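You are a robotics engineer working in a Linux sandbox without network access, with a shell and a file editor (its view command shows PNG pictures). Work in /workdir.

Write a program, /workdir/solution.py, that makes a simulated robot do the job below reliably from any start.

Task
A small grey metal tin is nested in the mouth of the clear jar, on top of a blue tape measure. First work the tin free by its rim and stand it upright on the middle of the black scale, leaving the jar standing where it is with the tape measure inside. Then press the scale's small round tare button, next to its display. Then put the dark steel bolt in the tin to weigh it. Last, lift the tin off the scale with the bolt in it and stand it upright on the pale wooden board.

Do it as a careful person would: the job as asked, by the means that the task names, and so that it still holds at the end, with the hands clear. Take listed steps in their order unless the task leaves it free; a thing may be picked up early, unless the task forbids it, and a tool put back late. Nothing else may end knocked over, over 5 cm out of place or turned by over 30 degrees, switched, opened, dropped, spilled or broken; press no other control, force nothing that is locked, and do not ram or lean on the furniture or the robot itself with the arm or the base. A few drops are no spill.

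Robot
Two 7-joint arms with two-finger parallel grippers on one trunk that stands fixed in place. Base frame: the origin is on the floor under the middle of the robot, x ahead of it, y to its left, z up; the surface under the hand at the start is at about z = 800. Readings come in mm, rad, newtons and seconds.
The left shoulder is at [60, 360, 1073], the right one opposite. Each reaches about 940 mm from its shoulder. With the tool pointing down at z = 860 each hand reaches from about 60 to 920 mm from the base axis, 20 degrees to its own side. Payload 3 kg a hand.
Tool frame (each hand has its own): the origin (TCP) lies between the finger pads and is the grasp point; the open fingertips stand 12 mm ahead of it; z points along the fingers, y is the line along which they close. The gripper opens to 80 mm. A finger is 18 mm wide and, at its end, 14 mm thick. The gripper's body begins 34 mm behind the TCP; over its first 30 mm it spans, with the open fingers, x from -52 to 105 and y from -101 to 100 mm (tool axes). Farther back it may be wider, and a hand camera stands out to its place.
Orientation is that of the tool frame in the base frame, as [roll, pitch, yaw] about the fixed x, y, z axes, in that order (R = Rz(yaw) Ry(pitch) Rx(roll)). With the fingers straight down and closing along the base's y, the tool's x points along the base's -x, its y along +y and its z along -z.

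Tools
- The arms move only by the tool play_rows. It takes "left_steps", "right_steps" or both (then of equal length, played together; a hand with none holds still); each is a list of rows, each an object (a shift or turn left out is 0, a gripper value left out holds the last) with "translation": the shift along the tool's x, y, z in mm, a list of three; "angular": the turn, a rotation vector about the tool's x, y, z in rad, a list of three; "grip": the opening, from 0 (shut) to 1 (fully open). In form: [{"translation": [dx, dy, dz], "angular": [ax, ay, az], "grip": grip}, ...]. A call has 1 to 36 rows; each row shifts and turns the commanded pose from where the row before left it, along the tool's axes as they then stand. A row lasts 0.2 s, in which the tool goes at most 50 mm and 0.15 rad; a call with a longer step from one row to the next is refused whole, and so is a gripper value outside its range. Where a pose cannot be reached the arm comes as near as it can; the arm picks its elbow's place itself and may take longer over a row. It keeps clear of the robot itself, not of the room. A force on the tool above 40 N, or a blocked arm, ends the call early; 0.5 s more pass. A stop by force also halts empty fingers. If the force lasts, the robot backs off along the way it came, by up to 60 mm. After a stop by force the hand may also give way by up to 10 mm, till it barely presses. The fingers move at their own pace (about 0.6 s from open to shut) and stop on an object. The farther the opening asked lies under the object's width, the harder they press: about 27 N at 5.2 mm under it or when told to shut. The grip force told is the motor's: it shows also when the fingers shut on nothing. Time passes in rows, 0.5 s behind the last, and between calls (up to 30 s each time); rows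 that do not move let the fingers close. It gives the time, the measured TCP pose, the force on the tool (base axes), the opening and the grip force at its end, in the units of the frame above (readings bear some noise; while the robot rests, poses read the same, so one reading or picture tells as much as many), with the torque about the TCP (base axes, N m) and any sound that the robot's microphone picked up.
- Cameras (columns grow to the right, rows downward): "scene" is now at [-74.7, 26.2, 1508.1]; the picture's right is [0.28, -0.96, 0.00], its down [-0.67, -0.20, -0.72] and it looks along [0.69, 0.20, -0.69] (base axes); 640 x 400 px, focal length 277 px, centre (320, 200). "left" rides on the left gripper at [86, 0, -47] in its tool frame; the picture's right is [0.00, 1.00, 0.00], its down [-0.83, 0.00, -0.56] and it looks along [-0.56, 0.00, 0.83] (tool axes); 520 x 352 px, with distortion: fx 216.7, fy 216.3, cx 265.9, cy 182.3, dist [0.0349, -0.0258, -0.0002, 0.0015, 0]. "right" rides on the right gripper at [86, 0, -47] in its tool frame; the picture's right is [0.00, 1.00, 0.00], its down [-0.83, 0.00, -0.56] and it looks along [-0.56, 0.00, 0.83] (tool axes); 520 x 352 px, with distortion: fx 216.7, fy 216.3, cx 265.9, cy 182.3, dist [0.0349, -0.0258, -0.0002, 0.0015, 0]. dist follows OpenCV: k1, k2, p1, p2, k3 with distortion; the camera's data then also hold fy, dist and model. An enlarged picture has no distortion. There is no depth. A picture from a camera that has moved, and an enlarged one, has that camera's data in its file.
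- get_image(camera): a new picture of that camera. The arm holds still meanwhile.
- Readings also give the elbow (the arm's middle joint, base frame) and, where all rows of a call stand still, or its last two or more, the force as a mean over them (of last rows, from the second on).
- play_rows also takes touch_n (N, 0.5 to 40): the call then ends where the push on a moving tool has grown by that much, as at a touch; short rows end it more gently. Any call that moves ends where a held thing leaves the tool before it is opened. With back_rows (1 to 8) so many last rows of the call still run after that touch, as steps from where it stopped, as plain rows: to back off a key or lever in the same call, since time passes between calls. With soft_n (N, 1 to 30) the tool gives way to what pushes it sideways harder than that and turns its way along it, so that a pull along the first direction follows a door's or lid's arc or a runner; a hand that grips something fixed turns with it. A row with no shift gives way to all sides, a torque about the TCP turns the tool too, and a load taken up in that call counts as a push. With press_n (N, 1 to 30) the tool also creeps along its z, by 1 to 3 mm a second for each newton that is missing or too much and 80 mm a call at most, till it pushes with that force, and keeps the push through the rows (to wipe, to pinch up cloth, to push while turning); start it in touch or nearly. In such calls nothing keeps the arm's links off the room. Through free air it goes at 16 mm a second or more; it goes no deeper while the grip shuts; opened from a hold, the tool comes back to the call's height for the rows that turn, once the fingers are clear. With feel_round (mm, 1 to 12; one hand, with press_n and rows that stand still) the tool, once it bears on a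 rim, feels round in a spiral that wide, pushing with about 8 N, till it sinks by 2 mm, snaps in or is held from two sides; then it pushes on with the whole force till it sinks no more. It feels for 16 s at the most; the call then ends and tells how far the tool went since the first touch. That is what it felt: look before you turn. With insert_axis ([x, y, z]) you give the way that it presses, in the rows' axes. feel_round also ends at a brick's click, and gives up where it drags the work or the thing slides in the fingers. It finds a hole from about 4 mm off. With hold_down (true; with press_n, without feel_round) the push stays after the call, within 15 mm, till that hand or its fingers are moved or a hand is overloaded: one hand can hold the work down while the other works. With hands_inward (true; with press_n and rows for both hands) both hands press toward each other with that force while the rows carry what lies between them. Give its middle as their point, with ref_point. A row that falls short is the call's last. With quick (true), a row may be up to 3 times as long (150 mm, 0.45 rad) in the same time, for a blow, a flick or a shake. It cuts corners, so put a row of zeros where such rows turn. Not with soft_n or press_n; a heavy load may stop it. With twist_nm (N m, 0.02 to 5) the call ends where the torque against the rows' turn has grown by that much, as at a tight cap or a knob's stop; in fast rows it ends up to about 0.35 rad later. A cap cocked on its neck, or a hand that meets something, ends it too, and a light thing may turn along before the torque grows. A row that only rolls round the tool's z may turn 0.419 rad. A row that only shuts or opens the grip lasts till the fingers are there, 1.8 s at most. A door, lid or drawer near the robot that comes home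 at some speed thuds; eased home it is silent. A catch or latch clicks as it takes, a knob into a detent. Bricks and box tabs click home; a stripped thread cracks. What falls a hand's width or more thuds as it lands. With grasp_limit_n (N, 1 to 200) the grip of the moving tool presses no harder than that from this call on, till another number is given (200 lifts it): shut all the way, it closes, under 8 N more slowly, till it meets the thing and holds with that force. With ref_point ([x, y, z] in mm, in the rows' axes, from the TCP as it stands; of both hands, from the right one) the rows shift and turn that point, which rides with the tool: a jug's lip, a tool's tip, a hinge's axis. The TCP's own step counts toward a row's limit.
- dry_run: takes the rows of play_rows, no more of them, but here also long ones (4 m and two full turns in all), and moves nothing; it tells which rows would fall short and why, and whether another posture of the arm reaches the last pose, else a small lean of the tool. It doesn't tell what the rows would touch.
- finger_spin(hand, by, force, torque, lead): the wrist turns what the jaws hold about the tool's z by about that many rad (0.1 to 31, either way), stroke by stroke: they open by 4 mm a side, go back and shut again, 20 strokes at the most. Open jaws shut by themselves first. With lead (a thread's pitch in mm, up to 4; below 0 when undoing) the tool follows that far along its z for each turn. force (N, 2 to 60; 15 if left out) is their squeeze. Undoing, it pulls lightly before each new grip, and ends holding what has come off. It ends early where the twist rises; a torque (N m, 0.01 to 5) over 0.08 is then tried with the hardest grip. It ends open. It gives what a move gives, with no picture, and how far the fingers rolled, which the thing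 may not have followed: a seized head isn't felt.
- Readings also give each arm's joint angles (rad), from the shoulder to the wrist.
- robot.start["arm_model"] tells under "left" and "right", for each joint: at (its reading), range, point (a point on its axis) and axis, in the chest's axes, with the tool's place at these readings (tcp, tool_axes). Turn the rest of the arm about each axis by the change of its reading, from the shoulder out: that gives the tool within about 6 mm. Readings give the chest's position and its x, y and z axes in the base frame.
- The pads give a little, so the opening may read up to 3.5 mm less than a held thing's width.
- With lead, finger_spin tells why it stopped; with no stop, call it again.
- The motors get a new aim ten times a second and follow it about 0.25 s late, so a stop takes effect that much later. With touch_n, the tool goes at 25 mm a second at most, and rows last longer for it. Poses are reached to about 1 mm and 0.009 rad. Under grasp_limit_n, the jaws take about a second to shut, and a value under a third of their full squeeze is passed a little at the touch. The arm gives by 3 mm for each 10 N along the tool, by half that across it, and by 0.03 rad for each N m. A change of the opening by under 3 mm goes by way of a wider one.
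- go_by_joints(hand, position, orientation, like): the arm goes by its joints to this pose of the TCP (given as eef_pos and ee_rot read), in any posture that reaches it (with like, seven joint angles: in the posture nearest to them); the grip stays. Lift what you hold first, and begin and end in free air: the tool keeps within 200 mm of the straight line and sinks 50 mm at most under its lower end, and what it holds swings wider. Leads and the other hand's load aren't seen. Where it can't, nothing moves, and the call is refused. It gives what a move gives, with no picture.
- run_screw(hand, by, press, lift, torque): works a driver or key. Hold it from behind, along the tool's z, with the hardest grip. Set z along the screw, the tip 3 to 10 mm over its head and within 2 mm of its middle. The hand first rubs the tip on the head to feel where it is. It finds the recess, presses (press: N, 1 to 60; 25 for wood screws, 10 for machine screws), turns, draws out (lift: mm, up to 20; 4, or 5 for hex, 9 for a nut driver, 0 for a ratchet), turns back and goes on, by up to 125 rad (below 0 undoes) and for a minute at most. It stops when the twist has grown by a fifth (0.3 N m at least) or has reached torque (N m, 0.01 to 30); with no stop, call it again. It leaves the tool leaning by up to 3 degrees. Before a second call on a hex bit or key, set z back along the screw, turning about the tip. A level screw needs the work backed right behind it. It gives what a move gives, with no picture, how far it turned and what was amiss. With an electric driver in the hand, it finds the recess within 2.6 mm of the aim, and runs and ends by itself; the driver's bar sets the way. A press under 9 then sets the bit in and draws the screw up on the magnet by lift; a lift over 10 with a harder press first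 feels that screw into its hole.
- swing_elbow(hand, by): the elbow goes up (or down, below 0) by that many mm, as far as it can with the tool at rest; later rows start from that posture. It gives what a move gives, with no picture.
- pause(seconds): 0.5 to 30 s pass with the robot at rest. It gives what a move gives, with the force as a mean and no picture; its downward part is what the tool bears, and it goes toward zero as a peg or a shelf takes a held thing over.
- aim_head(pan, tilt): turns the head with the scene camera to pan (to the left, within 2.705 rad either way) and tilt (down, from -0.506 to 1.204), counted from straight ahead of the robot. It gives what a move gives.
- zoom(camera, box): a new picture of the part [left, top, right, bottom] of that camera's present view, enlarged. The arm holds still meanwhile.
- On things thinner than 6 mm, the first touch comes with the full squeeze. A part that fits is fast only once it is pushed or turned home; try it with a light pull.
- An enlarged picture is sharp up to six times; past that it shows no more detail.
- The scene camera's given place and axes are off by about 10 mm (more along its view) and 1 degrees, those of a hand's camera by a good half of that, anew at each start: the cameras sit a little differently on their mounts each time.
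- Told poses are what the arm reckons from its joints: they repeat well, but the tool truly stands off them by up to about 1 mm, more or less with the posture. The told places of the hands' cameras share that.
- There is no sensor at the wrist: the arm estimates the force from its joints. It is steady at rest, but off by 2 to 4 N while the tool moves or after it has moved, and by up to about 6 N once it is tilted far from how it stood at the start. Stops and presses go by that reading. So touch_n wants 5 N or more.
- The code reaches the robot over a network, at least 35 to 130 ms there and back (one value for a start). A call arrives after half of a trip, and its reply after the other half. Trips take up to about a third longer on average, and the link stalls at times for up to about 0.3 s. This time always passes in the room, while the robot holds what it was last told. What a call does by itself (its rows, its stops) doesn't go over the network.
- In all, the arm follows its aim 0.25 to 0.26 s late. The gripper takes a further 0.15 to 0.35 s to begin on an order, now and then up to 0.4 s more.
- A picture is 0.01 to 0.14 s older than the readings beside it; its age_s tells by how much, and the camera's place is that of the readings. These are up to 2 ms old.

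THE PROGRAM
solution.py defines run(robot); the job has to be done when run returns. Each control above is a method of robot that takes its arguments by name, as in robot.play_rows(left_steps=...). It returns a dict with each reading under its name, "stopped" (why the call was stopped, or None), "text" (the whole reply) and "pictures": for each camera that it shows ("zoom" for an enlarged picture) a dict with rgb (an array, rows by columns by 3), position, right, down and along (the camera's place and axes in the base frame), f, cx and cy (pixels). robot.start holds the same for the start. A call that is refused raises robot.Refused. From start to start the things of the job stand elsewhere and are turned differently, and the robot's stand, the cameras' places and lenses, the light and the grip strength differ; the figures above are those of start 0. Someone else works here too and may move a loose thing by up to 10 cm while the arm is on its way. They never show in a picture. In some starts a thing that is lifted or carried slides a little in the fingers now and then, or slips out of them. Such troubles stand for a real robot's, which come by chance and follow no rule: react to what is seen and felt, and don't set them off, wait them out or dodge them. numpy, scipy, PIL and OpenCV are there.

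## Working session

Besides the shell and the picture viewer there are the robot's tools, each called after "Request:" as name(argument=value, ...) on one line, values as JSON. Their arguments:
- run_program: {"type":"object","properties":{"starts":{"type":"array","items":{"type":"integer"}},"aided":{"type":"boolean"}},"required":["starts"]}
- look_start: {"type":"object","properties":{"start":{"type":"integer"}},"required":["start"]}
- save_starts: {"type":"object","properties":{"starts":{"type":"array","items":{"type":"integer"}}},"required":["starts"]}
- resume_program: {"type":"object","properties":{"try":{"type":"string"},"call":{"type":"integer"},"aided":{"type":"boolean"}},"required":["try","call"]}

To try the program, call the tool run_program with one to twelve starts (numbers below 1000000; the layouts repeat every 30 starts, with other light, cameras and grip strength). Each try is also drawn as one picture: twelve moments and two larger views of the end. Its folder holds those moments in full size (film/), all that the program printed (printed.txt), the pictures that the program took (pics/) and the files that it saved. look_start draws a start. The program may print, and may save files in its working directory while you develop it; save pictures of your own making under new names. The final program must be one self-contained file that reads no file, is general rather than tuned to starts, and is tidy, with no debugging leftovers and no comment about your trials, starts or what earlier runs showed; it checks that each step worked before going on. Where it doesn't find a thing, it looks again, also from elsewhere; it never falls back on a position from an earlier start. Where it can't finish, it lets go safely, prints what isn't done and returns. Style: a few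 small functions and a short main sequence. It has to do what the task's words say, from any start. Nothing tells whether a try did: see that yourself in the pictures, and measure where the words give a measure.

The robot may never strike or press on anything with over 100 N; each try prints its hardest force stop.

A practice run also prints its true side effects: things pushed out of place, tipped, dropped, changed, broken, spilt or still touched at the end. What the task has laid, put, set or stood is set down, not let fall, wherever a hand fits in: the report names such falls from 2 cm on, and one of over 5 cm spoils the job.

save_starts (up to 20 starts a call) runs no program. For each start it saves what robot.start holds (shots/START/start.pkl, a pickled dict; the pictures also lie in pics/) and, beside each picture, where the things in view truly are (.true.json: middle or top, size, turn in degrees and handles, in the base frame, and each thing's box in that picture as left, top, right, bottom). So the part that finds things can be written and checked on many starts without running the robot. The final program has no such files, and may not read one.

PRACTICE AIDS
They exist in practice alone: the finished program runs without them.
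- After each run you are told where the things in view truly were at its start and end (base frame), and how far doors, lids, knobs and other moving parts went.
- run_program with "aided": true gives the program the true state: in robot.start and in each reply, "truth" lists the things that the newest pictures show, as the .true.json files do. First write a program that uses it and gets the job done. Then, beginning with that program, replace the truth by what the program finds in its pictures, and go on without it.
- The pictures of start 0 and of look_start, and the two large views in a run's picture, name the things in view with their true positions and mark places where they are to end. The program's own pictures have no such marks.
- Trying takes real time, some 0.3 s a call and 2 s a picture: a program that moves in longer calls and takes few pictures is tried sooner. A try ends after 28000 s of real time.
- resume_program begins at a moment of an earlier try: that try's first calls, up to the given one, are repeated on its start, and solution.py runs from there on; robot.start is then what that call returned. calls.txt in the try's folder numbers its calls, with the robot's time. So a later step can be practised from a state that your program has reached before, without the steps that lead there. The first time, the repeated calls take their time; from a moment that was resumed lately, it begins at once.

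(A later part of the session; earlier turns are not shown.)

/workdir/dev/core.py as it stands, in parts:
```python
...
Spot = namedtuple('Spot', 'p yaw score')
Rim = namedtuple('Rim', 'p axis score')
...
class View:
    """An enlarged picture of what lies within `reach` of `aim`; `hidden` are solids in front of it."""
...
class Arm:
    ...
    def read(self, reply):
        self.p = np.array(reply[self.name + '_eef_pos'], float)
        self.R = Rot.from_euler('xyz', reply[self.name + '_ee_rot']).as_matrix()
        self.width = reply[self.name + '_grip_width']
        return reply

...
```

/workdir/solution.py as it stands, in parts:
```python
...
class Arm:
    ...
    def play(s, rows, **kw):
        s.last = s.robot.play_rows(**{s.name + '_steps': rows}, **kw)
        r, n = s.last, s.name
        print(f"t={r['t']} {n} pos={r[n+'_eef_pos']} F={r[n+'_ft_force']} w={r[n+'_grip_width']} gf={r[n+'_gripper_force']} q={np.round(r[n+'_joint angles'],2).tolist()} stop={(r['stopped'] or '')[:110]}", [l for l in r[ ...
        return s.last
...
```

```bash
cd /workdir; ls; ls dev; wc -l dev/core.py; sed -n 1,360p dev/core.py
```

```text
dev
pics
runs
shots
solution.py
start0
viz
arm_contact.py
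base.py
base2.py
core.py
dump.py
ex1.py
ex2.py
ex3.py
ex4.py
fix009.pkl
kin.py
mont.py
off.py
t2.py
t3.py
t4.py
t5.py
t6.py
t7.py
t_cal.py
vis.py
786 dev/core.py
"""Tin from the jar onto the scale, tare, bolt into the tin, tin onto the board.

The left hand takes the bolt up first and waits with it beside the scale, because its
forearm cannot pass over the tin once that stands there. The right hand does the rest.
Lengths are in mm, angles in degrees, places in the base frame.
"""
import itertools
from collections import namedtuple

import cv2
import numpy as np
from scipy.optimize import least_squares
from scipy.spatial.transform import Rotation as Rot

UP = np.array([0., 0., 1.])
TABLE = 800.
AHEAD = np.array([720., 0., TABLE])            # middle of the space that both hands reach
TIP = np.array([-7.5, 0., 11.5])               # the fingertips' low edge when the tool leans
TIN_RADIUS, TIN_HEIGHT = 36.5, 70.
JAR_RADIUS, JAR_TOP = 54., TABLE + 120
SCALE_TOP, BOARD_TOP, BUTTON_HEIGHT = TABLE + 18, TABLE + 15, 3.
PAN, PANEL, BUTTON_ASIDE = 18., -86., -55.     # along the scale from its middle, and across it

Spot = namedtuple('Spot', 'p yaw score')
Rim = namedtuple('Rim', 'p axis score')
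Shape = namedtuple('Shape', 'boxes margin sigma contrast feature step turn')
Block = namedtuple('Block', 'top yaw size radius')


class Unfinished(Exception):
    """A step could not be done."""


# ---------------------------------------------------------------------------- geometry

def flat(yaw):
    return np.array([np.cos(np.radians(yaw)), np.sin(np.radians(yaw)), 0.])


def level(p, z):
    return np.array([p[0], p[1], z], float)


def apart(P, q):
    return np.linalg.norm((P - q)[..., :2], axis=-1)


def skew(a, b):
    """The angle between two lines."""
    return abs((a - b + 90) % 180 - 90)


def tool(heading, lean):
    """Fingers down, the camera's side towards `heading`, the fingers leaning that way."""
    return Rot.from_euler('ZY', [heading, -lean], degrees=True).as_matrix() @ np.diag([1., -1., -1.])


def circle(n):
    return np.array([flat(a) for a in np.arange(n) * 360 / n])


def grid(centre, half, step, yaw=0.):
    """Points of a level patch; the first index runs along `yaw`, the second to its left."""
    a, b = (np.arange(-round(h / step), round(h / step) + 1) * step for h in np.broadcast_to(half, 2))
    return np.asarray(centre, float) + a[:, None, None] * flat(yaw) + b[None, :, None] * flat(yaw + 90)


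def outside(block, P):
    """How far the points lie beside a block, seen from above (not over 0 when above it)."""
    over = abs((P - block.top) @ np.c_[flat(block.yaw), flat(block.yaw + 90)]) - np.divide(block.size, 2)
    return np.linalg.norm(np.maximum(over, 0), axis=-1) + np.minimum(over.max(-1), 0) - block.radius


def lift_needed(balls, blocks, margin):
    """How far the balls (x, y, z, radius) must rise to keep `margin` off all the blocks."""
    lift = 0.
    for block in blocks:
        room = (balls[:, 3] + margin) ** 2 - np.maximum(outside(block, balls[:, :3]), 0) ** 2
        lift = np.max((block.top[2] + np.sqrt(abs(room)) - balls[:, 2])[room > 0], initial=lift)
    return lift


# ---------------------------------------------------------------------------- pictures

def blur(image, sigma):
    return cv2.GaussianBlur(image, None, sigma)


def correlate(image, kernel):
    return cv2.filter2D(image.astype(float), -1, kernel.astype(float), borderType=cv2.BORDER_CONSTANT)


class View:
    """An enlarged picture of what lies within `reach` of `aim`; `hidden` are solids in front of it."""

    def __init__(self, picture, aim, reach, mount=np.zeros(6), hidden=()):
        self.picture, self.aim, self.reach = picture, aim, reach
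        self.correct(mount)
        free = np.ones(picture['rgb'].shape[:2], np.uint8)
        for solid in hidden:
            cv2.fillConvexPoly(free, cv2.convexHull(self.project(solid).astype(np.int32)), 0)
        self.free = cv2.erode(free, np.ones((3, 3), np.uint8), iterations=int(picture['f'] / 30))

    def correct(self, mount):
        """Shift and turn the told camera, in its own axes."""
        axes = Rot.from_matrix(np.array([self.picture[k] for k in ('right', 'down', 'along')]).T)
        self.p = self.picture['position'] + axes.apply(mount[:3])
        self.R = (axes * Rot.from_rotvec(mount[3:])).as_matrix()

    def project(self, P):
        d, c = (P - self.p) @ self.R, self.picture
        return d[..., :2] / np.maximum(d[..., 2:], 1) * c['f'] + [c['cx'] - 0.5, c['cy'] - 0.5]

    def sample(self, P):
        """The log colours (red, green, blue) at a patch of points, and which of them are in sight."""
        uv = self.project(P).astype(np.float32)
        spacing = np.median(np.linalg.norm(np.diff(uv, axis=1), axis=2))
        rgb = blur(self.picture['rgb'].astype(np.float32), np.clip(0.4 * spacing, 0.3, 4))
        rgb = cv2.remap(rgb, uv, None, cv2.INTER_LINEAR, borderMode=cv2.BORDER_REPLICATE)
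        return np.moveaxis(np.log(rgb + 8), -1, 0), cv2.remap(self.free, uv, None, cv2.INTER_NEAREST) > 0


def lightness(r, g, b):
    return (r + g + b) / 3


def coolness(r, g, b):
    return b - r


def paleness(r, g, b):
    return 2.25 * g - r - b


def steeliness(r, g, b):
    return b - r - 0.2 * np.maximum(g - blur(g, 8), 0)


def bare(rgb, seen):
    """Where the table's own brown shows."""
    red = blur(rgb[0] - rgb[1], 2)
    usual, least = np.percentile(red[seen], [70, 5])
    return seen & (abs(red - usual) < max(0.45 * (usual - least), 0.07))


# Boxes are (middle along the shape, length, width).
SCALE = Shape([(0, 220, 170)], 25, 75, 0.12, coolness, 4, 4)
BOARD = Shape([(0, 240, 140)], 25, 75, 0.12, paleness, 4, 4)
DISPLAY = Shape([(0, 25, 61)], 4, 12, 0.3, lightness, 1.5, 3)
LETTER = Shape([(0, 10, 2), (4, 2, 8)], 3, 4, 0.3, lightness, 0.6, 5)
BOLT = Shape([(0, 50, 7.5), (22, 6, 15)], 10, 10, 0.15, steeliness, 1.8, 10)
BOLT_ON_BLACK = BOLT._replace(feature=lightness)


def match(view, shape, centre, reach, step, yaws, allowed=None):
    """The best place and turn of a flat shape within `reach` of `centre`, at its height."""
    size = max(np.hypot(abs(at) + long / 2, wide / 2) for at, long, wide in shape.boxes) + shape.margin
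    P = grid(centre, reach + size, step)
    rgb, seen = view.sample(P)
    F, sigma = shape.feature(*rgb), shape.sigma / step
    F = np.tanh((F - blur(F * seen, sigma) / (blur(seen * 1., sigma) + 1e-6)) / shape.contrast) * seen
    inside = (abs(P - centre).max(2) <= reach + 1e-6) & (allowed(P) if allowed else True)
    best = Spot(centre, 0., 0.)
    for yaw in yaws:
        Q = grid([0, 0, 0], size, step)
        out = np.min([outside(Block(at * flat(yaw), yaw, sides, 0), Q) for at, *sides in shape.boxes], 0)
        band, T = abs(out) < shape.margin, np.clip(0.5 - out / step, 0, 1)
        T = (T - T[band].mean()) * band
        score = inside * correlate(F, T) / np.sqrt(correlate(F * F + 0.02, band) * (T * T).sum())
        if score.max() > best.score:
            best = Spot(P[np.unravel_index(score.argmax(), score.shape)], yaw, score.max())
    return best


def find(view, shape, centre, reach, yaws=None, allowed=None):
    """A coarse match over all turns (or the given ones), then a fine one."""
    if yaws is None:
        yaws = np.arange(0, 180 * len(shape.boxes), shape.turn)
    rough = match(view, shape, centre, reach, shape.step, yaws, allowed)
    if not rough.score:
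        return rough
    return match(view, shape, rough.p, 2 * shape.step, shape.step / 3, rough.yaw + np.linspace(-1, 1, 11) * shape.turn)


def find_board(view):
    return find(view, BOARD, level(view.aim, BOARD_TOP), view.reach)


def find_scale(view):
    """The scale, with its yaw pointing away from its display."""
    body = find(view, SCALE, level(view.aim, SCALE_TOP), view.reach)
    shown = {yaw: find(view, DISPLAY, body.p + PANEL * flat(yaw), 18, [yaw]).score for yaw in (body.yaw, body.yaw + 180)}
    yaw = max(shown, key=shown.get)
    return Spot(body.p, yaw, min(body.score, shown[yaw] + 0.1))


def find_display(view, scale):
    return find(view, DISPLAY, scale.p + PANEL * flat(scale.yaw), 25, [scale.yaw])


def find_button(view, scale):
    """The tare button, by its letter beside the display."""
    display = find_display(view, scale)
    beside = display.p + BUTTON_ASIDE * flat(display.yaw + 90) + BUTTON_HEIGHT * UP
    letter = find(view, LETTER, beside, 8, [display.yaw])
    return letter._replace(score=min(letter.score, display.score))


def read_zero(view, scale):
    """Whether the display shows a lone zero before its unit; None where it cannot be read."""
    display = find_display(view, scale)
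    rgb, seen = view.sample(grid(display.p, (7, 27), 0.5, display.yaw))
    if display.score < 0.55 or not seen.all():
        return None
    light = lightness(*rgb)
    ink = (cv2.morphologyEx(light, cv2.MORPH_CLOSE, np.ones((1, 21))) - light).max(0)
    columns = np.flatnonzero(ink > max(0.12, 0.2 * ink.max()))
    span = np.ptp(columns) * 0.5 if len(columns) else 0
    return span < 36 if span > 24 else None


def spot_rim(views, step=2.):
    """The level circle of the tin's size that the views agree on best."""
    a, b, _ = np.moveaxis(grid([0, 0, 0], TIN_RADIUS + 4, step), -1, 0)
    ring = np.exp(-((np.hypot(a, b) - TIN_RADIUS) / 2) ** 2)
    ring = ring / ring.sum() * np.exp(2j * np.arctan2(b, a)) / len(views)
    best = Rim(views[-1].aim, UP, 0.)
    for z in np.arange(TABLE + TIN_HEIGHT, JAR_TOP + TIN_HEIGHT / 2, 5):
        P, score = grid(level(views[-1].aim, z), views[-1].reach + TIN_RADIUS, step), 0
        for view in views:
            rgb, seen = view.sample(P)
            da, db = np.gradient(lightness(*rgb))
            edges = seen * (da + 1j * db) ** 2 / (da ** 2 + db ** 2 + 0.04 ** 2)
            score += correlate(edges.real, ring.real) + correlate(edges.imag, ring.imag)
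        if score.max() > best.score:
            best = Rim(P[np.unravel_index(score.argmax(), score.shape)], UP, score.max())
    return best


def trace_rim(view, centre, frame, window):
    """Points of the rim's thin bright edge near a circle, and how many were looked for."""
    radii = TIN_RADIUS + np.arange(-window - 1.25, window + 1.3, 0.25)
    P = centre + (circle(120) @ frame.T)[:, None] * radii[:, None]
    rgb, seen = view.sample(P)
    light = cv2.blur(lightness(*rgb), (3, 1))
    sides = np.array([light[:, :-10], light[:, 10:]])
    ridge = light[:, 5:-5] - 0.75 * sides.max(0) - 0.25 * sides.min(0)
    good = seen.all(1) & (ridge.max(1) > 0.04)
    return P[good, ridge.argmax(1)[good] + 5], max(seen.all(1).sum(), 60)


def fit_rim(views, rough):
    """The rim's centre and axis; the score is the share of it that fits, in the worst view."""
    def frame(x):
        return Rot.from_rotvec([x[3], x[4], 0]).as_matrix()

    def misses(x, view, marks):
        eye, rays = (view.p - x[:3]) @ frame(x), (marks - view.p) @ frame(x)
        return np.linalg.norm(eye - rays * eye[2] / rays[:, 2:], axis=1) - TIN_RADIUS

    x = np.r_[rough.p, 0, 0]
    for window in (6, 3, 1.5):
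        traces = [(view, *trace_rim(view, x[:3], frame(x), window)) for view in views]
        for slack in (window / 4, 0.4):
            x = least_squares(lambda x: np.concatenate([misses(x, v, m) for v, m, _ in traces] + [3 * x[3:]]),
                              x, loss='cauchy', f_scale=slack, x_scale=[1, 1, 1, .03, .03]).x
    return Rim(x[:3], frame(x)[:, 2], min((abs(misses(x, v, m)) < 0.8).sum() / n for v, m, n in traces))


def find_tin(view):
    return fit_rim([view], spot_rim([view]))


def free_spot(view, near):
    """A bare place on the table close to `near`."""
    P = grid(near, 180, 4)
    room = 4 * cv2.distanceTransform(bare(*view.sample(P)).astype(np.uint8), cv2.DIST_L2, 3)
    worth = np.where(apart(P, near) < 60, np.minimum(room, 90) - 0.3 * apart(P, near), -np.inf)
    return P[np.unravel_index(worth.argmax(), worth.shape)]


def tie_points(views, blocks, search, step=2., half=14):
    """Patches of the table's grain found in two views: both views, both places, how sharply it fits."""
    P = grid(views[-1].aim, 330, step)
    low = np.all([outside(block, P) > 25 for block in blocks], 0)
    maps = []
    for view in views:
        rgb, seen = view.sample(P)
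        maps.append((blur(lightness(*rgb), 1) - blur(lightness(*rgb), 5), seen, low & bare(rgb, seen)))
    wide = half + search
    for a, b in itertools.combinations(range(len(views)), 2):
        for i, j in itertools.product(range(wide, len(P) - wide, 16), repeat=2):
            patch, field = (np.s_[i - r:i + r + 1, j - r:j + r + 1] for r in (half, wide))
            if not (maps[a][2][patch].all() and maps[b][1][field].all()):
                continue
            score = cv2.matchTemplate(maps[b][0][field], maps[a][0][patch], cv2.TM_CCOEFF_NORMED)
            k, l = np.unravel_index(score.argmax(), score.shape)
            if score.max() > 0.7 and 0 < min(k, l) and max(k, l) < 2 * search:
                fine = [(u - w) / min(2 * (u - 2 * v + w), -1e-9) for u, v, w in (score[k - 1:k + 2, l], score[k, l - 1:l + 2])]
                sharp = np.cov(np.reshape(np.gradient(maps[a][0][patch]), (2, -1)))
                yield (a, b), (P[i, j], P[i, j] + step * np.r_[np.add((k, l), fine) - search, 0]), sharp / np.trace(sharp)


def fit_mount(views, blocks):
    """How a hand's camera really sits, from lining up the table's grain between its views."""
    def cameras(mount):
        for view in views:
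            view.correct(mount)
        return np.array([v.p for v in views])[pairs], np.array([v.R for v in views])[pairs]

    def gaps(mount):
        eyes, axes = cameras(mount)
        d, heights = np.einsum('nkij,nkj->nki', axes, rays), eyes[..., 2:] - TABLE
        hits = (eyes - d * heights / d[..., 2:])[..., :2]
        gap = (hits[:, 0] - hits[:, 1]) * 350 / heights.mean(1)
        return np.r_[np.einsum('nij,nj->ni', sharp, gap).ravel(), mount / [6, 6, 12, .012, .012, .012]]

    mount = np.zeros(6)
    for search in (14, 4):
        ties = list(tie_points(views, blocks, search))
        if len(ties) < 30:
            return None
        pairs, places, sharp = map(np.array, zip(*ties))
        eyes, axes = cameras(mount)
        rays = np.einsum('nki,nkij->nkj', places - eyes, axes)
        for slack in (3, 1, 0.5):
            mount = least_squares(gaps, mount, loss='cauchy', f_scale=slack, x_scale=[1, 1, 1, .003, .003, .003]).x
        cameras(mount)
    return mount


def seek(what, views, finder, enough=0.6):
    """The first convincing find; further views are only taken when needed."""
    for view in views:
        found = finder(view)
        if found.score >= enough:
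            return found
    raise Unfinished(f'the {what} is nowhere to be seen')


# ---------------------------------------------------------------------------- arms

# The hand as balls (x, y, z, radius) in the tool's frame: body, back, camera, flange.
HAND = np.array([(0, y, -55, 28) for y in range(-80, 81, 20)] + [(-40, 0, -65, 25), (50, 0, -70, 25), (92, 0, -58, 28)]
                + [(0, 0, z, 50) for z in (-140, -180, -220)], float)


class Arm:
    def __init__(self, robot, name, blocks):
        self.robot, self.name, self.blocks = robot, name, blocks
        self.side = 1 if name == 'left' else -1
        self.shoulder = np.array([60., 360. * self.side, 1073.])
        self.mount, self.load = np.zeros(6), np.zeros((0, 4))
        self.read(robot.start)
        self.lens = robot.start['pictures'][name]
        camera = View(self.lens, AHEAD, 0)
        self.eye, self.eye_axes = (camera.p - self.p) @ self.R, self.R.T @ camera.R

    def read(self, reply):
        self.p = np.array(reply[self.name + '_eef_pos'], float)
```

```bash
cd /workdir; sed -n 360,900p dev/core.py
```

```text
        self.p = np.array(reply[self.name + '_eef_pos'], float)
        self.R = Rot.from_euler('xyz', reply[self.name + '_ee_rot']).as_matrix()
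        self.width = reply[self.name + '_grip_width']
        return reply

    def bearing(self, p):
        return np.degrees(np.arctan2(*(p - self.shoulder)[1::-1]))

    def heading(self, R):
        """The tool's heading, counted the way round that the wrist can turn."""
        start = -75 * self.side
        return (np.degrees(np.arctan2(R[1, 1], R[0, 1])) + 90 - start) % 360 + start

    def between(self, start, end, step, turn=0.13):
        """Poses on the straight way from one pose (left out) to another."""
        (p0, R0), (p1, R1) = start, end
        spin = np.radians(self.heading(R1) - self.heading(R0)) * UP
        rest = Rot.from_matrix(R0.T @ Rot.from_rotvec(-spin).as_matrix() @ R1).as_rotvec()
        n = int(max(np.linalg.norm(p1 - p0) / step, (np.linalg.norm(spin) + np.linalg.norm(rest)) / turn)) + 1
        return [(p0 + (p1 - p0) * t, Rot.from_rotvec(spin * t).as_matrix() @ R0 @ Rot.from_rotvec(rest * t).as_matrix())
                for t in np.arange(1, n + 1) / n]

    def rows(self, way, step, turn=0.14):
        poses = [(self.p, self.R)]
        for pose in way:
            poses += self.between(poses[-1], pose, step, turn)
        return [{'translation': ((q - p) @ R).tolist(), 'angular': Rot.from_matrix(R.T @ S).as_rotvec().tolist()}
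                for (p, R), (q, S) in zip(poses, poses[1:])]

    def play(self, rows, **options):
        """Play the rows; False if something stopped them."""
        for k in range(0, len(rows), 36):
            if self.read(self.robot.play_rows(**{self.name + '_steps': rows[k:k + 36]}, **options))['stopped']:
                return False
        return True

    def go(self, p, R=None, step=15, **options):
        return self.play(self.rows([(p, self.R if R is None else R)], step), **options)

    def grip(self, width):
        self.play([{'grip': min(width / 80, 1)}])

    def wait(self, seconds):
        self.read(self.robot.pause(seconds=seconds))

    def feel(self, p, force, expected):
        """Creep towards p till a touch. One that comes above the expected height has to come twice."""
        while True:
            before = self.p
            if self.go(p, step=1.6, touch_n=force):
                return False
            if self.p[2] < expected + 2 or np.linalg.norm(self.p - before) < 2.5:
                return True

    def balls(self, p, R, width):
        """Fingers, hand, load and (last) the wrist at a pose."""
        fingers = [(0, s * (width / 2 + y), z, r) for s in (1, -1) for y, z, r in ((7, 3, 10), (13, -24, 15))]
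        own = np.r_[fingers, HAND, self.load]
        flange = p - 207 * R[:, 2]
        back = self.shoulder + 250 * UP - flange
        back -= R[:, 2] * (back @ R[:, 2])
        return np.r_[np.c_[p + own[:, :3] @ R.T, own[:, 3]], [[*flange + 88 * back / np.linalg.norm(back), 95]]]

    def travel(self, p, R, width=None, low=False):
        """Up, across and down, clear of all that is known; if `low`, no higher than that takes."""
        z = p[2] if low else max(p[2], self.p[2])
        way = [(level(self.p, z), self.R)]
        way += self.between(way[0], (level(p, z), R), 24 if low else 44)
        lifts = [lift_needed(self.balls(q, S, max(self.width, width or 0)), self.blocks(), 28) for q, S in way]
        way = [(q + UP * max(lifts[max(k - 1, 0):k + 2]), S) for k, (q, S) in enumerate(way)] + [(p, R)]
        rows = self.rows(way, 25 if low else 45)
        if width is not None:
            rows[-1]['grip'] = width / 80
        return self.play(rows)

    def choose(self, what, options, width, blocks):
        """The first of the poses that is in reach and clear of the blocks, by a wide margin if there is one."""
        for margin in (14, 4):
            for p, R in options:
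                balls = self.balls(p, R, width)
                if np.linalg.norm(balls[-1, :3] - self.shoulder) > 714 or lift_needed(balls, blocks, margin) > 0:
                    continue
                rows = self.rows([(level(p, max(p[2], self.p[2])), R), (p, R)], 200, 0.6)
                if 'every row is in reach' in self.robot.dry_run(**{self.name + '_steps': rows})['text']:
                    return p, R
        raise Unfinished(f'there is no clear way to {what}')

    def look(self, aim, half):
        """An enlarged picture of what lies within `half` of `aim`, from where the hand is."""
        d, lens = ((aim - self.p) @ self.R - self.eye) @ self.eye_axes, self.lens
        size = np.array(lens['rgb'].shape[1::-1], float)
        span = size / 2 * min(1, 2 * lens['f'] * half / d[2] / size[1])
        middle = np.clip(d[:2] / d[2] * lens['f'] + [lens['cx'], lens['cy']], span, size - span)
        reply = self.robot.zoom(camera=self.name, box=[*(middle - span).tolist(), *(middle + span).tolist()])
        fingers = [np.array([(x, s * (self.width / 2 + y), z) for x in (-10, 10) for y, z in
                             ((0, 12), (14, 12), (26, -24), (26, -36), (0, -36))]) for s in (1, -1)]
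        load = [self.load[:, :3] + 10 * (self.load[:, :3] - self.load[:, :3].mean(0)) / TIN_RADIUS] if len(self.load) > 1 else []
        return View(reply['pictures']['zoom'], aim, 1.3 * half, self.mount, [self.p + s @ self.R.T for s in fingers + load])

    def view(self, aim, distance, half, lean=34, heading=None, width=80):
        """Take the camera over `aim` and look; at the usual lean it looks straight down."""
        R = tool(self.bearing(aim) if heading is None else heading, lean)
        self.travel(aim - R @ (self.eye + distance * self.eye_axes[:, 2]), R, width)
        return self.look(aim, half)

    def lookouts(self, aim, distance, half):
        """Views of a place from above, then from aside, then views of the rest of the table."""
        yield self.view(aim, distance, half)
        yield self.view(level(aim, TABLE), 400, 200, lean=18)
        for x, y in itertools.product((-90, 130), (-100, 150, 400)):
            yield self.view(AHEAD + [x, y * self.side, 0], 400, 200)

    def calibrate(self):
        """Look at the table from several sides to learn how the camera sits; gives those views."""
        own, views = AHEAD + [0, 260 * self.side, 0], []
        views.append(self.look(own, 400))
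        for lean, distance in ((20, 350), (10, 430)):
            views.append(self.view(own, distance, 250, lean, 180 - 90 * self.side))
            views.append(self.view(AHEAD + [40, 110 * self.side, 0], 750 - distance / 1., 210))
            mount = fit_mount(views, self.blocks())
            if mount is not None:
                self.mount = mount
                return views
        raise Unfinished(f'the {self.name} camera cannot make out the table')

    def let_go(self, expected=TABLE, width=24):
        """Lower what is held till it stands, open, and rise."""
        self.feel(level(self.p, TABLE), 6, expected)
        self.grip(width)
        self.load = self.load[:0]
        self.go(self.p + 50 * UP)

    def park(self):
        self.travel(np.array([480., 420. * self.side, 1120.]), tool(180 - 90 * self.side, 0))


# ---------------------------------------------------------------------------- the job

class Job:
    def __init__(self, robot):
        self.robot = robot
        self.scale = self.board = self.jar = self.tin = self.waiting = None
        self.left, self.right = Arm(robot, 'left', self.blocks), Arm(robot, 'right', self.blocks)
        self.bolt_lean = 35

    def blocks(self, above=TABLE, tin=True):
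        """What is known to stand on the table and to rise over a height."""
        known = [Block(s.p, s.yaw, shape.boxes[0][1:], 0) for s, shape in ((self.scale, SCALE), (self.board, BOARD)) if s]
        if self.jar is not None:
            known.append(Block(level(self.jar, JAR_TOP), 0, (0, 0), JAR_RADIUS))
        if self.tin and tin:
            known.append(Block(self.tin.p + 4 * UP, 0, (0, 0), TIN_RADIUS + 3))
        return [block for block in known if block.top[2] > above]

    def ground(self, p):
        """The height of the table, scale or board at a place."""
        return max([block.top[2] for block in self.blocks() if not block.radius and outside(block, p) < 0], default=TABLE)

    def head_views(self):
        for pan in (0., 0.3, -0.3):
            self.robot.aim_head(pan=pan, tilt=0.72)
            picture = self.robot.zoom(camera='scene', box=[190, 120, 450, 282])['pictures']['zoom']
            yield View(picture, AHEAD + [0, 800 * pan, 0], 450)

    def survey(self):
        """Find the scale, the board and the tin, and learn how the right camera sits."""
        first, second = itertools.tee(self.head_views())
        self.scale = seek('scale', itertools.chain(first, self.left.lookouts(AHEAD, 420, 250)), find_scale)
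        self.board = seek('board', itertools.chain(second, self.right.lookouts(AHEAD, 420, 250)), find_board)
        self.see_tin(spot_rim(self.right.calibrate()[-2:]).p)
        self.right.park()

    def see_tin(self, near):
        views = []
        self.tin = seek('tin', (views.append(v) or v for v in self.right.lookouts(near, 200, 95)), find_tin)
        if self.tin.p[2] > JAR_TOP:
            self.jar = self.tin.p
        return views[-1]

    def see_scale(self):
        self.scale = seek('scale', self.right.lookouts(self.scale.p, 320, 150), find_scale)
        return self.scale.p + PAN * flat(self.scale.yaw)

    def see_board(self):
        self.board = seek('board', self.right.lookouts(self.board.p, 330, 170), find_board)
        return self.board.p

    # -- the bolt

    def find_bolt(self, view, wrong=()):
        """The bolt on the table or the board, or else on the scale."""
        scale, _, *round_things = self.blocks()

        def clear(P):
            return np.all([outside(b, P) > 3 for b in round_things] + [apart(P, p) > 25 for p in wrong], 0)

        def on_pan(P):
            return clear(P) & (outside(scale, P) < 0) & (abs((P - scale.top) @ flat(scale.yaw)) < 78)

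        found = find(view, BOLT, level(view.aim, TABLE + 5), view.reach, None, lambda P: clear(P) & (outside(scale, P) > 0))
        if found.score < 0.68:
            found = max(found, find(view, BOLT_ON_BLACK, level(view.aim, SCALE_TOP + 5), view.reach, None, on_pan), key=lambda s: s.score)
        return found

    def plan_bolt(self, bolt):
        """A pose that pinches the bolt just short of its middle, as squarely as reach and room allow."""
        arm, ground = self.left, self.ground(bolt.p)
        bearing = arm.bearing(bolt.p)
        square = bearing + (bolt.yaw - bearing + 70) % 180 - 70
        headings = [h for h in (square, *bearing + np.arange(-24, 65, 4)) if -25 < h - bearing < 65]
        options = []
        for heading, lean in sorted(itertools.product(headings, (35, 25)), key=lambda o: skew(o[0], bolt.yaw) - o[1] / 5):
            R, short = tool(heading, lean), 8 if skew(heading, bolt.yaw) < 12 else 0
            options.append((level(bolt.p, ground) - short * flat(heading) - R @ TIP, R))
        return arm.choose('the bolt', options, 40, self.blocks(ground + 1))

    def pinch_bolt(self, p, R, square):
        """Close on the bolt. If it lies askew, that only turns it. True if it is held as planned."""
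        arm = self.left
        arm.grip(30 if square else 56)
        arm.go(p + 25 * UP, R)
        if arm.feel(p - 5 * UP, 5, p[2] + 1) and arm.p[2] < p[2] + 4.5:
            arm.go(level(p, arm.p[2] + 2), R)
            arm.grip(0)
            if square and 4 < arm.width < 10:
                return True
            arm.grip(arm.width + 22)
        arm.go(p + 110 * UP, R)
        return False

    def fetch_bolt(self, views):
        """Pick the bolt up, looking once more from just above it each time."""
        arm, wrong = self.left, []
        bolt = seek('bolt', views, self.find_bolt, 0.68)
        for _ in range(8):
            p, R = self.plan_bolt(bolt)
            arm.travel(p + 110 * UP, R, 60)
            seen = self.find_bolt(arm.look(bolt.p, 70))
            if seen.score < 0.62:
                wrong.append(bolt.p)
                bolt = seek('bolt', arm.lookouts(bolt.p, 380, 180), lambda v: self.find_bolt(v, wrong), 0.68)
                continue
            moved, bolt = apart(seen.p, bolt.p) > 12 or skew(seen.yaw, bolt.yaw) > 10, seen
            if not moved:
                p, R = self.plan_bolt(bolt)
                if self.pinch_bolt(p, R, skew(arm.heading(R), bolt.yaw) < 12):
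                    arm.load, self.bolt_lean = np.array([[0., 0., 8., 30.]]), np.degrees(np.arccos(-R[2, 2]))
                    return
        raise Unfinished('the bolt cannot be gripped')

    def carry_bolt(self, p, lean):
        """Carry the bolt low to a place; if it slips out, pick it up again."""
        arm = self.left
        for _ in range(4):
            arm.wait(0.5)
            if arm.width > 3:
                arm.travel(p, tool(arm.bearing(p) + 70, lean), low=True)
            if arm.width > 3:
                return
            arm.load = arm.load[:0]
            self.fetch_bolt(arm.lookouts(level(arm.p, TABLE), 350, 160))
        raise Unfinished('the bolt keeps slipping out')

    def take_bolt(self):
        """Pick the bolt up and wait with it low over bare table, out of the right arm's way."""
        views = self.left.calibrate()
        self.waiting = free_spot(views[1], level(self.scale.p, TABLE) + [0, 290, 0]) + 50 * UP
        self.fetch_bolt(itertools.chain(views[-1:], self.left.lookouts(views[-1].aim, 340, 150)))
        self.carry_bolt(self.waiting, 15)

    def lower_bolt(self):
        """Reach into the tin with the bolt's far end hanging low, and let go; False if it doesn't go in."""
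        arm = self.left
        for _ in range(3):
            self.carry_bolt(self.tin.p + 90 * UP, 10)
            seen = find_tin(arm.look(self.tin.p, 110))
            if seen.score < 0.5:
                return False
            moved, self.tin = apart(seen.p, self.tin.p) > 15, seen
            if not moved:
                break
        R = tool(arm.bearing(seen.p) + 70, self.bolt_lean - 45)
        p = seen.p + 20 * R[:, 2]
        arm.go(p + 75 * UP, R)
        arm.feel(p, 6, p[2] + 4)
        inside = arm.p[2] < p[2] + 8 and arm.width > 3
        if inside:
            arm.grip(arm.width + 6)
            arm.load = arm.load[:0]
        arm.go(p + 80 * UP, step=10)
        return inside

    def weigh_bolt(self):
        """Put the bolt into the tin and see the scale take it."""
        arm = self.left
        for _ in range(4):
            if self.lower_bolt():
                arm.wait(2)
                if not self.reads_zero(arm):
                    return arm.park()
            elif arm.width > 3:
                self.carry_bolt(self.waiting, self.bolt_lean)
                arm.let_go()
                self.tin = seek('tin', arm.lookouts(self.tin.p, 200, 95), find_tin)
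            self.fetch_bolt(arm.lookouts(level(arm.p, TABLE), 380, 200))
        raise Unfinished('the bolt does not go into the tin')

    # -- the tin

    def pinch_tin(self, first_view):
        """Pinch the tin's wall at its rim. Gives the rim's centre in the tool's frame, and the lean."""
        arm = self.right

        def plan(tin, axis):
            upright = Rot.align_vectors([axis], [UP])[0].as_matrix()
            depth = 8 if tin.p[2] > JAR_TOP else 13
            turned = [upright @ tool(arm.bearing(tin.p) + turn, 26) for turn in (0, -20, 20, -40, -60)]
            options = [(tin.p + side * TIN_RADIUS * R[:, 1] - depth * axis, R) for side in (1, -1) for R in turned]
            return arm.choose('the tin', options, 40, [b for b in self.blocks(tin=False) if outside(b, tin.p) > 0])

        p, R = plan(self.tin, UP)
        arm.travel(p + 55 * UP, R, 40)
        seen = fit_rim([first_view, arm.look(self.tin.p, 65)], self.tin)
        if seen.score < 0.4:
            return False
        self.tin, axis = None, seen.axis if seen.axis[2] < np.cos(np.radians(4)) else UP
        p, R = plan(seen, axis)
        arm.go(p + 32 * axis, R)
        if not arm.feel(p, 7, p[2]) or np.linalg.norm(arm.p - p) < 3:
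            arm.grip(0)
            if 2.5 < arm.width < 7:
                ring = 28 * circle(10) @ Rot.align_vectors([axis], [UP])[0].as_matrix().T
                solid = np.r_[ring - 9 * axis, ring - (TIN_HEIGHT - 9) * axis] + seen.p - arm.p
                arm.load = np.c_[solid @ arm.R, np.full(len(solid), 9)]
                arm.go(arm.p + 25 * axis, step=6)
                return True
            arm.grip(24)
        arm.go(arm.p + 50 * UP)
        self.tin = seen
        return False

    def stand_tin(self, goal, support, shape):
        """Carry the held tin low to the goal and stand it there, if its support still lies as it did."""
        arm = self.right
        foot = arm.load[len(arm.load) // 2:, :3].mean(0)
        turned = [tool(arm.bearing(goal) + turn, 26) for turn in (0, -20, 20, -40, -60)]
        p, R = arm.choose('stand the tin', [(goal + 9 * UP - R @ foot, R) for R in turned], 24, self.blocks(SCALE_TOP + 1))
        if arm.width > 0.8:
            arm.travel(p + 30 * UP, R, low=True)
        if arm.width > 0.8:
            view = arm.look(support.p, 250)
            print('support', find(view, shape, support.p, 4, [support.yaw]), find(view, shape, support.p, 120))
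            arm.let_go(p[2])
        arm.load = arm.load[:0]
        return arm.p + arm.R @ foot

    def move_tin(self, see_goal, name, shape):
        """Stand the tin on a goal, till it is seen standing upright there."""
        near = self.tin.p
        for _ in range(6):
            goal = see_goal()
            view = self.see_tin(near)
            near, height = self.tin.p, self.tin.p[2] - goal[2]
            if apart(near, goal) < 12 and abs(height - TIN_HEIGHT) < 8:
                return
            if self.pinch_tin(view):
                foot = self.stand_tin(goal, getattr(self, name), shape)
                near = level(foot, self.ground(foot) + TIN_HEIGHT)
                self.tin = Rim(near, UP, 0)
        raise Unfinished(f'the tin does not stand on the {name}')

    # -- the scale

    def reads_zero(self, arm):
        panel = self.scale.p + PANEL * flat(self.scale.yaw)
        for lean, distance in ((30, 260), (12, 260), (40, 330)):
            zero = read_zero(arm.view(panel, distance, 60, lean), self.scale)
            if zero is not None:
                return zero
        raise Unfinished('the display cannot be read')

    def tare(self):
        """Press the button with shut fingers till the display shows zero."""
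        arm = self.right
        for force in (6, 7, 9, 11):
            button = self.scale.p + PANEL * flat(self.scale.yaw) + BUTTON_ASIDE * flat(self.scale.yaw + 90) + BUTTON_HEIGHT * UP
            turned = [tool(arm.bearing(button) + turn, 25) for turn in (-40, -20, -60, 0, 20)]
            p, R = arm.choose('the button', [(button - R @ TIP, R) for R in turned], 0, self.blocks(SCALE_TOP + 1))
            arm.travel(p + 90 * UP, R, 0)
            seen = find_button(arm.look(button + 25 * flat(self.scale.yaw + 90), 60), self.scale)
            if seen.score < 0.5:
                self.move_tin(self.see_scale, 'scale', SCALE)
                continue
            p = seen.p - R @ TIP
            arm.go(p + 12 * UP, R)
            arm.feel(p - 8 * UP, force, p[2] + 1)
            arm.go(p + 90 * UP, R)
            arm.wait(1.5)
            if self.reads_zero(arm):
                return arm.park()
        raise Unfinished('the scale does not tare')

    def withdraw(self):
        """Set down whatever is still held and take both hands clear."""
        for arm in (self.right, self.left):
            if len(arm.load):
                arm.let_go()
            if arm.p[0] > 500:
                arm.park()


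def run(robot):
    job = Job(robot)
    steps = [('finding the things', job.survey),
             ('picking up the bolt', job.take_bolt),
             ('standing the tin on the scale', lambda: job.move_tin(job.see_scale, 'scale', SCALE)),
             ('taring the scale', job.tare),
             ('weighing the bolt in the tin', job.weigh_bolt),
             ('standing the tin on the board', lambda: job.move_tin(job.see_board, 'board', BOARD))]
    try:
        while steps:
            steps[0][1]()
            steps.pop(0)
        print('Done.')
    except (Unfinished, robot.Refused) as why:
        print(f"Not done: {', '.join(name for name, _ in steps)} ({why}).")
    job.withdraw()
```

```bash
cd /workdir; ls runs | tail -5; ls runs/009_start3 | head -30; head -20 runs/009_start3/calls.txt; cat > dev/hook.py <<'EOF'


# ============================ dev hooks (not part of the final program)
import time as _time, pickle as _pickle, traceback as _tb
_LOG = open('log.txt', 'w')
_STATE = dict(t=0., n=0, depth=0, views=0)
np.set_printoptions(precision=1, suppress=True, linewidth=200)


def _fmt(x):
    if isinstance(x, Spot):
        return f'Spot({np.round(x.p, 1)}, {x.yaw:.1f}, {x.score:.2f})'
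    if isinstance(x, Rim):
        return f'Rim({np.round(x.p, 1)}, tilt {np.degrees(np.arccos(min(1, x.axis[2]))):.1f}@{np.degrees(np.arctan2(x.axis[1], x.axis[0])):.0f}, {x.score:.2f})'
    if isinstance(x, View):
        return f'View#{getattr(x, "k", "?")}'
    if isinstance(x, np.ndarray):
        if x.shape == (3, 3):
            return f'R(h {np.degrees(np.arctan2(x[1, 1], x[0, 1])) - 90:.0f}, lean {np.degrees(np.arccos(np.clip(-x[2, 2], -1, 1))):.0f})'
        if x.shape == (6,):
            return str(np.round(np.r_[x[:3], np.degrees(x[3:])], 2).tolist())
        return str(np.round(x, 1)) if x.size < 8 else f'arr{x.shape}'
    if isinstance(x, (tuple, list)):
        return '(' + ', '.join(map(_fmt, x)) + ')' if len(x) < 5 else f'[{len(x)}]'
    if isinstance(x, (float, np.floating)):
        return f'{x:.1f}'
    if isinstance(x, Arm):
        return x.name
    if isinstance(x, Job) or callable(x):
        return ''
    return repr(x)[:60]


def _log(*a):
    print(f"{_STATE['n']:4d} {_STATE['t']:6.1f} " + '  ' * _STATE['depth'] + ' '.join(map(str, a)), file=_LOG, flush=True)


def _wrap(f, name, enter):
    def g(*a, **k):
        args = ' '.join(_fmt(x) for x in a)
        if enter:
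            _log('>', name, args)
            _STATE['depth'] += 1
        t0 = _time.process_time()
        try:
            r = f(*a, **k)
        finally:
            if enter:
                _STATE['depth'] -= 1
        if not enter or r is not None:
            _log('<' if enter else '=', name, '' if enter else args, '->', _fmt(r), f'[{_time.process_time() - t0:.1f}s]' if not enter else '')
        return r
    return g


for _n in ('find_board', 'find_scale', 'find_button', 'read_zero', 'spot_rim', 'fit_rim', 'free_spot', 'fit_mount') + tuple(globals().get('_MORE', ())):
    if _n in globals():
        globals()[_n] = _wrap(globals()[_n], _n, False)
for _n, _f in list(vars(Job).items()):
    if callable(_f) and _n not in ('__init__', 'blocks', 'ground', 'head_views'):
        setattr(Job, _n, _wrap(_f, _n, _n not in ('find_bolt', 'plan_bolt')))
for _n in ('choose', 'feel', 'let_go', 'park', 'calibrate'):
    if hasattr(Arm, _n):
        setattr(Arm, _n, _wrap(getattr(Arm, _n), _n, _n in ('calibrate', 'let_go', 'park')))
_view_init = View.__init__


def _vi(self, *a, **k):
    _view_init(self, *a, **k)
    self.k = _STATE['views']
    _STATE['views'] += 1
    _pickle.dump((a, k), open(f'view{self.k:03d}.pkl', 'wb'))


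View.__init__ = _vi


class _Robot:
    def __init__(self, robot):
        self._r = robot
        self.start, self.Refused = robot.start, robot.Refused

    def __getattr__(self, name):
        def call(**k):
            _STATE['n'] += 1
            try:
                r = getattr(self._r, name)(**k)
            except self.Refused as e:
                _log('REFUSED', name, str(e)[:300])
                raise
            _STATE['t'] = r.get('t', _STATE['t'])
            if name == 'play_rows':
                for s in ('left', 'right'):
                    if s + '_steps' in k:
                        R = Rot.from_euler('xyz', r[s + '_ee_rot']).as_matrix()
                        _log('.', s[0], len(k[s + '_steps']), {a: b for a, b in k.items() if 'steps' not in a} or '', np.round(r[s + '_eef_pos'], 1), _fmt(R),
                             'w', round(r[s + '_grip_width'], 1), 'F', np.round(r[s + '_ft_force'], 0), 'STOP ' + str(r['stopped'])[:150] if r['stopped'] else '')
            elif name == 'dry_run' and 'every row is in reach' not in r['text']:
                _log('. dry', r['text'][:120].replace('\n', ' '))
            for line in r['text'].split('\n'):
                if 'sound' in line.lower() or 'microphone' in line.lower():
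                    _log('SOUND', line[:200])
            return r
        return call


_run = run


def run(robot):
    try:
        _run(_Robot(robot))
    except Exception:
        _log(_tb.format_exc())
        raise
    print('time', _STATE['t'], 'calls', _STATE['n'], 'views', _STATE['views'])
EOF
cat > dev/mk.sh <<'EOF'
#!/bin/bash
cd /workdir; cat dev/core.py dev/hook.py $@ > solution.py; python3 -c "import ast;ast.parse(open('solution.py').read())"
EOF
chmod +x dev/mk.sh; dev/mk.sh
```

```text
009_start5
009_start6
009_start7
009_start8
009_start9
00_cal_left.pkl
00_cal_right.pkl
01_scenez.pkl
02_cal_left.pkl
03_cal_left.pkl
04_cal_left.pkl
05_survey_left.pkl
06_cal_right.pkl
07_cal_right.pkl
08_cal_right.pkl
09_survey_right.pkl
10_a_tinA.pkl
11_a_tinB.pkl
12_a_tinC.pkl
13_a_held1.pkl
14_a_held2.pkl
15_a_set.pkl
16_scaleA.pkl
17_scaleB.pkl
18_scaleC.pkl
19_boltA.pkl
20_boltB.pkl
21_boltN.pkl
22_boltA.pkl
23_boltB.pkl
24_boltD.pkl
25_boltE.pkl
26_boltG.pkl
27_board.pkl
28_b_tinA.pkl
1 1.1 s aim_head
2 1.1 s zoom
3 4.3 s play_rows
4 5.8 s play_rows
5 5.9 s get_image
6 9.2 s play_rows
7 9.3 s get_image
8 13.2 s play_rows
9 13.3 s get_image
10 13.4 s zoom
11 17.9 s play_rows
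12 21.3 s play_rows
13 21.4 s get_image
14 24.7 s play_rows
15 24.8 s get_image
16 28.7 s play_rows
17 28.8 s get_image
18 28.8 s zoom
19 30.0 s play_rows
20 30.0 s zoom
```

Request:
run_program(starts=[1])

```text
start 1: the program ran to its end; ended at 203 s after 108 calls; force stops 0; side effects: none; picture: runs/010_start1/film.png
truly, at the start (base frame, mm): small tin middle [809.0, -76.0, 906.0], turned -90.0 degrees; kitchen scale pan top [668.0, 210.0, 818.0], turned -90.0 degrees; kitchen scale tare button middle [564.0, 155.0, 819.0], slid to -0.0 (shut 0.0, open 2.0); bolt middle [799.0, 116.0, 806.0], turned -12.0 degrees; cage base board middle [588.0, -114.0, 807.0], turned 91.0 degrees; bottle cap middle [889.0, -281.0, 995.0], turned -70.0 degrees; water bottle middle [889.0, -281.0, 899.0], turned -70.0 degrees; kitchen scale middle [650.0, 210.0, 809.0], turned -90.0 degrees; brush jar middle [810.0, -80.0, 860.0], turned -90.0 degrees; tape measure middle [810.0, -80.0, 837.0], turned -90.0 degrees; wire frame middle [917.0, -280.0, 812.0], turned -92.0 degrees; wire frame middle [913.0, -281.0, 808.0], turned -92.0 degrees; wire frame middle [923.0, -272.0, 814.0], turned -84.0 degrees; wire frame middle [921.0, -278.0, 810.0], turned -84.0 degrees; wire frame middle [918.0, -282.0, 805.0], turned -91.0 degrees; wire frame middle [913.0, -277.0, 801.0], turned -91.0 degrees
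truly, at the end (base frame, mm): small tin middle [589.0, -114.0, 850.0], turned -90.0 degrees; kitchen scale pan top [668.0, 210.0, 818.0], turned -90.0 degrees; kitchen scale tare button middle [564.0, 155.0, 819.0], slid to -0.0 (shut 0.0, open 2.0); bolt middle [586.0, -119.0, 825.0], turned -59.0 degrees; cage base board middle [588.0, -114.0, 807.0], turned 91.0 degrees; kitchen scale middle [650.0, 210.0, 809.0], turned -90.0 degrees
truly, parts that move: kitchen scale tare button slides from 0 (shut) to 2 (open) mm: -0 at the start, -0 to 1.5 on the way, -0 at the end; long-nose pliers handle turns from 0 (shut) to 30 (open) degrees: 0 at the start, 0 to 0 on the way, 0 at the end; row of wire tips turns from 0 (shut) to 120 (open) degrees: -0 at the start, -0 to -0 on the way, -0 at the end
support Spot(p=array([649.3, 212. , 818. ]), yaw=np.float64(8.881784197001252e-16), score=np.float64(0.5759115580634291)) Spot(p=array([649.3, 212. , 818. ]), yaw=np.float64(0.0), score=np.float64(0.5759115580634291))
support Spot(p=array([ 586.7, -112. ,  815. ]), yaw=np.float64(91.2), score=np.float64(0.6689380004997609)) Spot(p=array([ 586.7, -112. ,  815. ]), yaw=np.float64(91.2), score=np.float64(0.6689380004997609))
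Done.
time 203.5 calls 108 views 29
```

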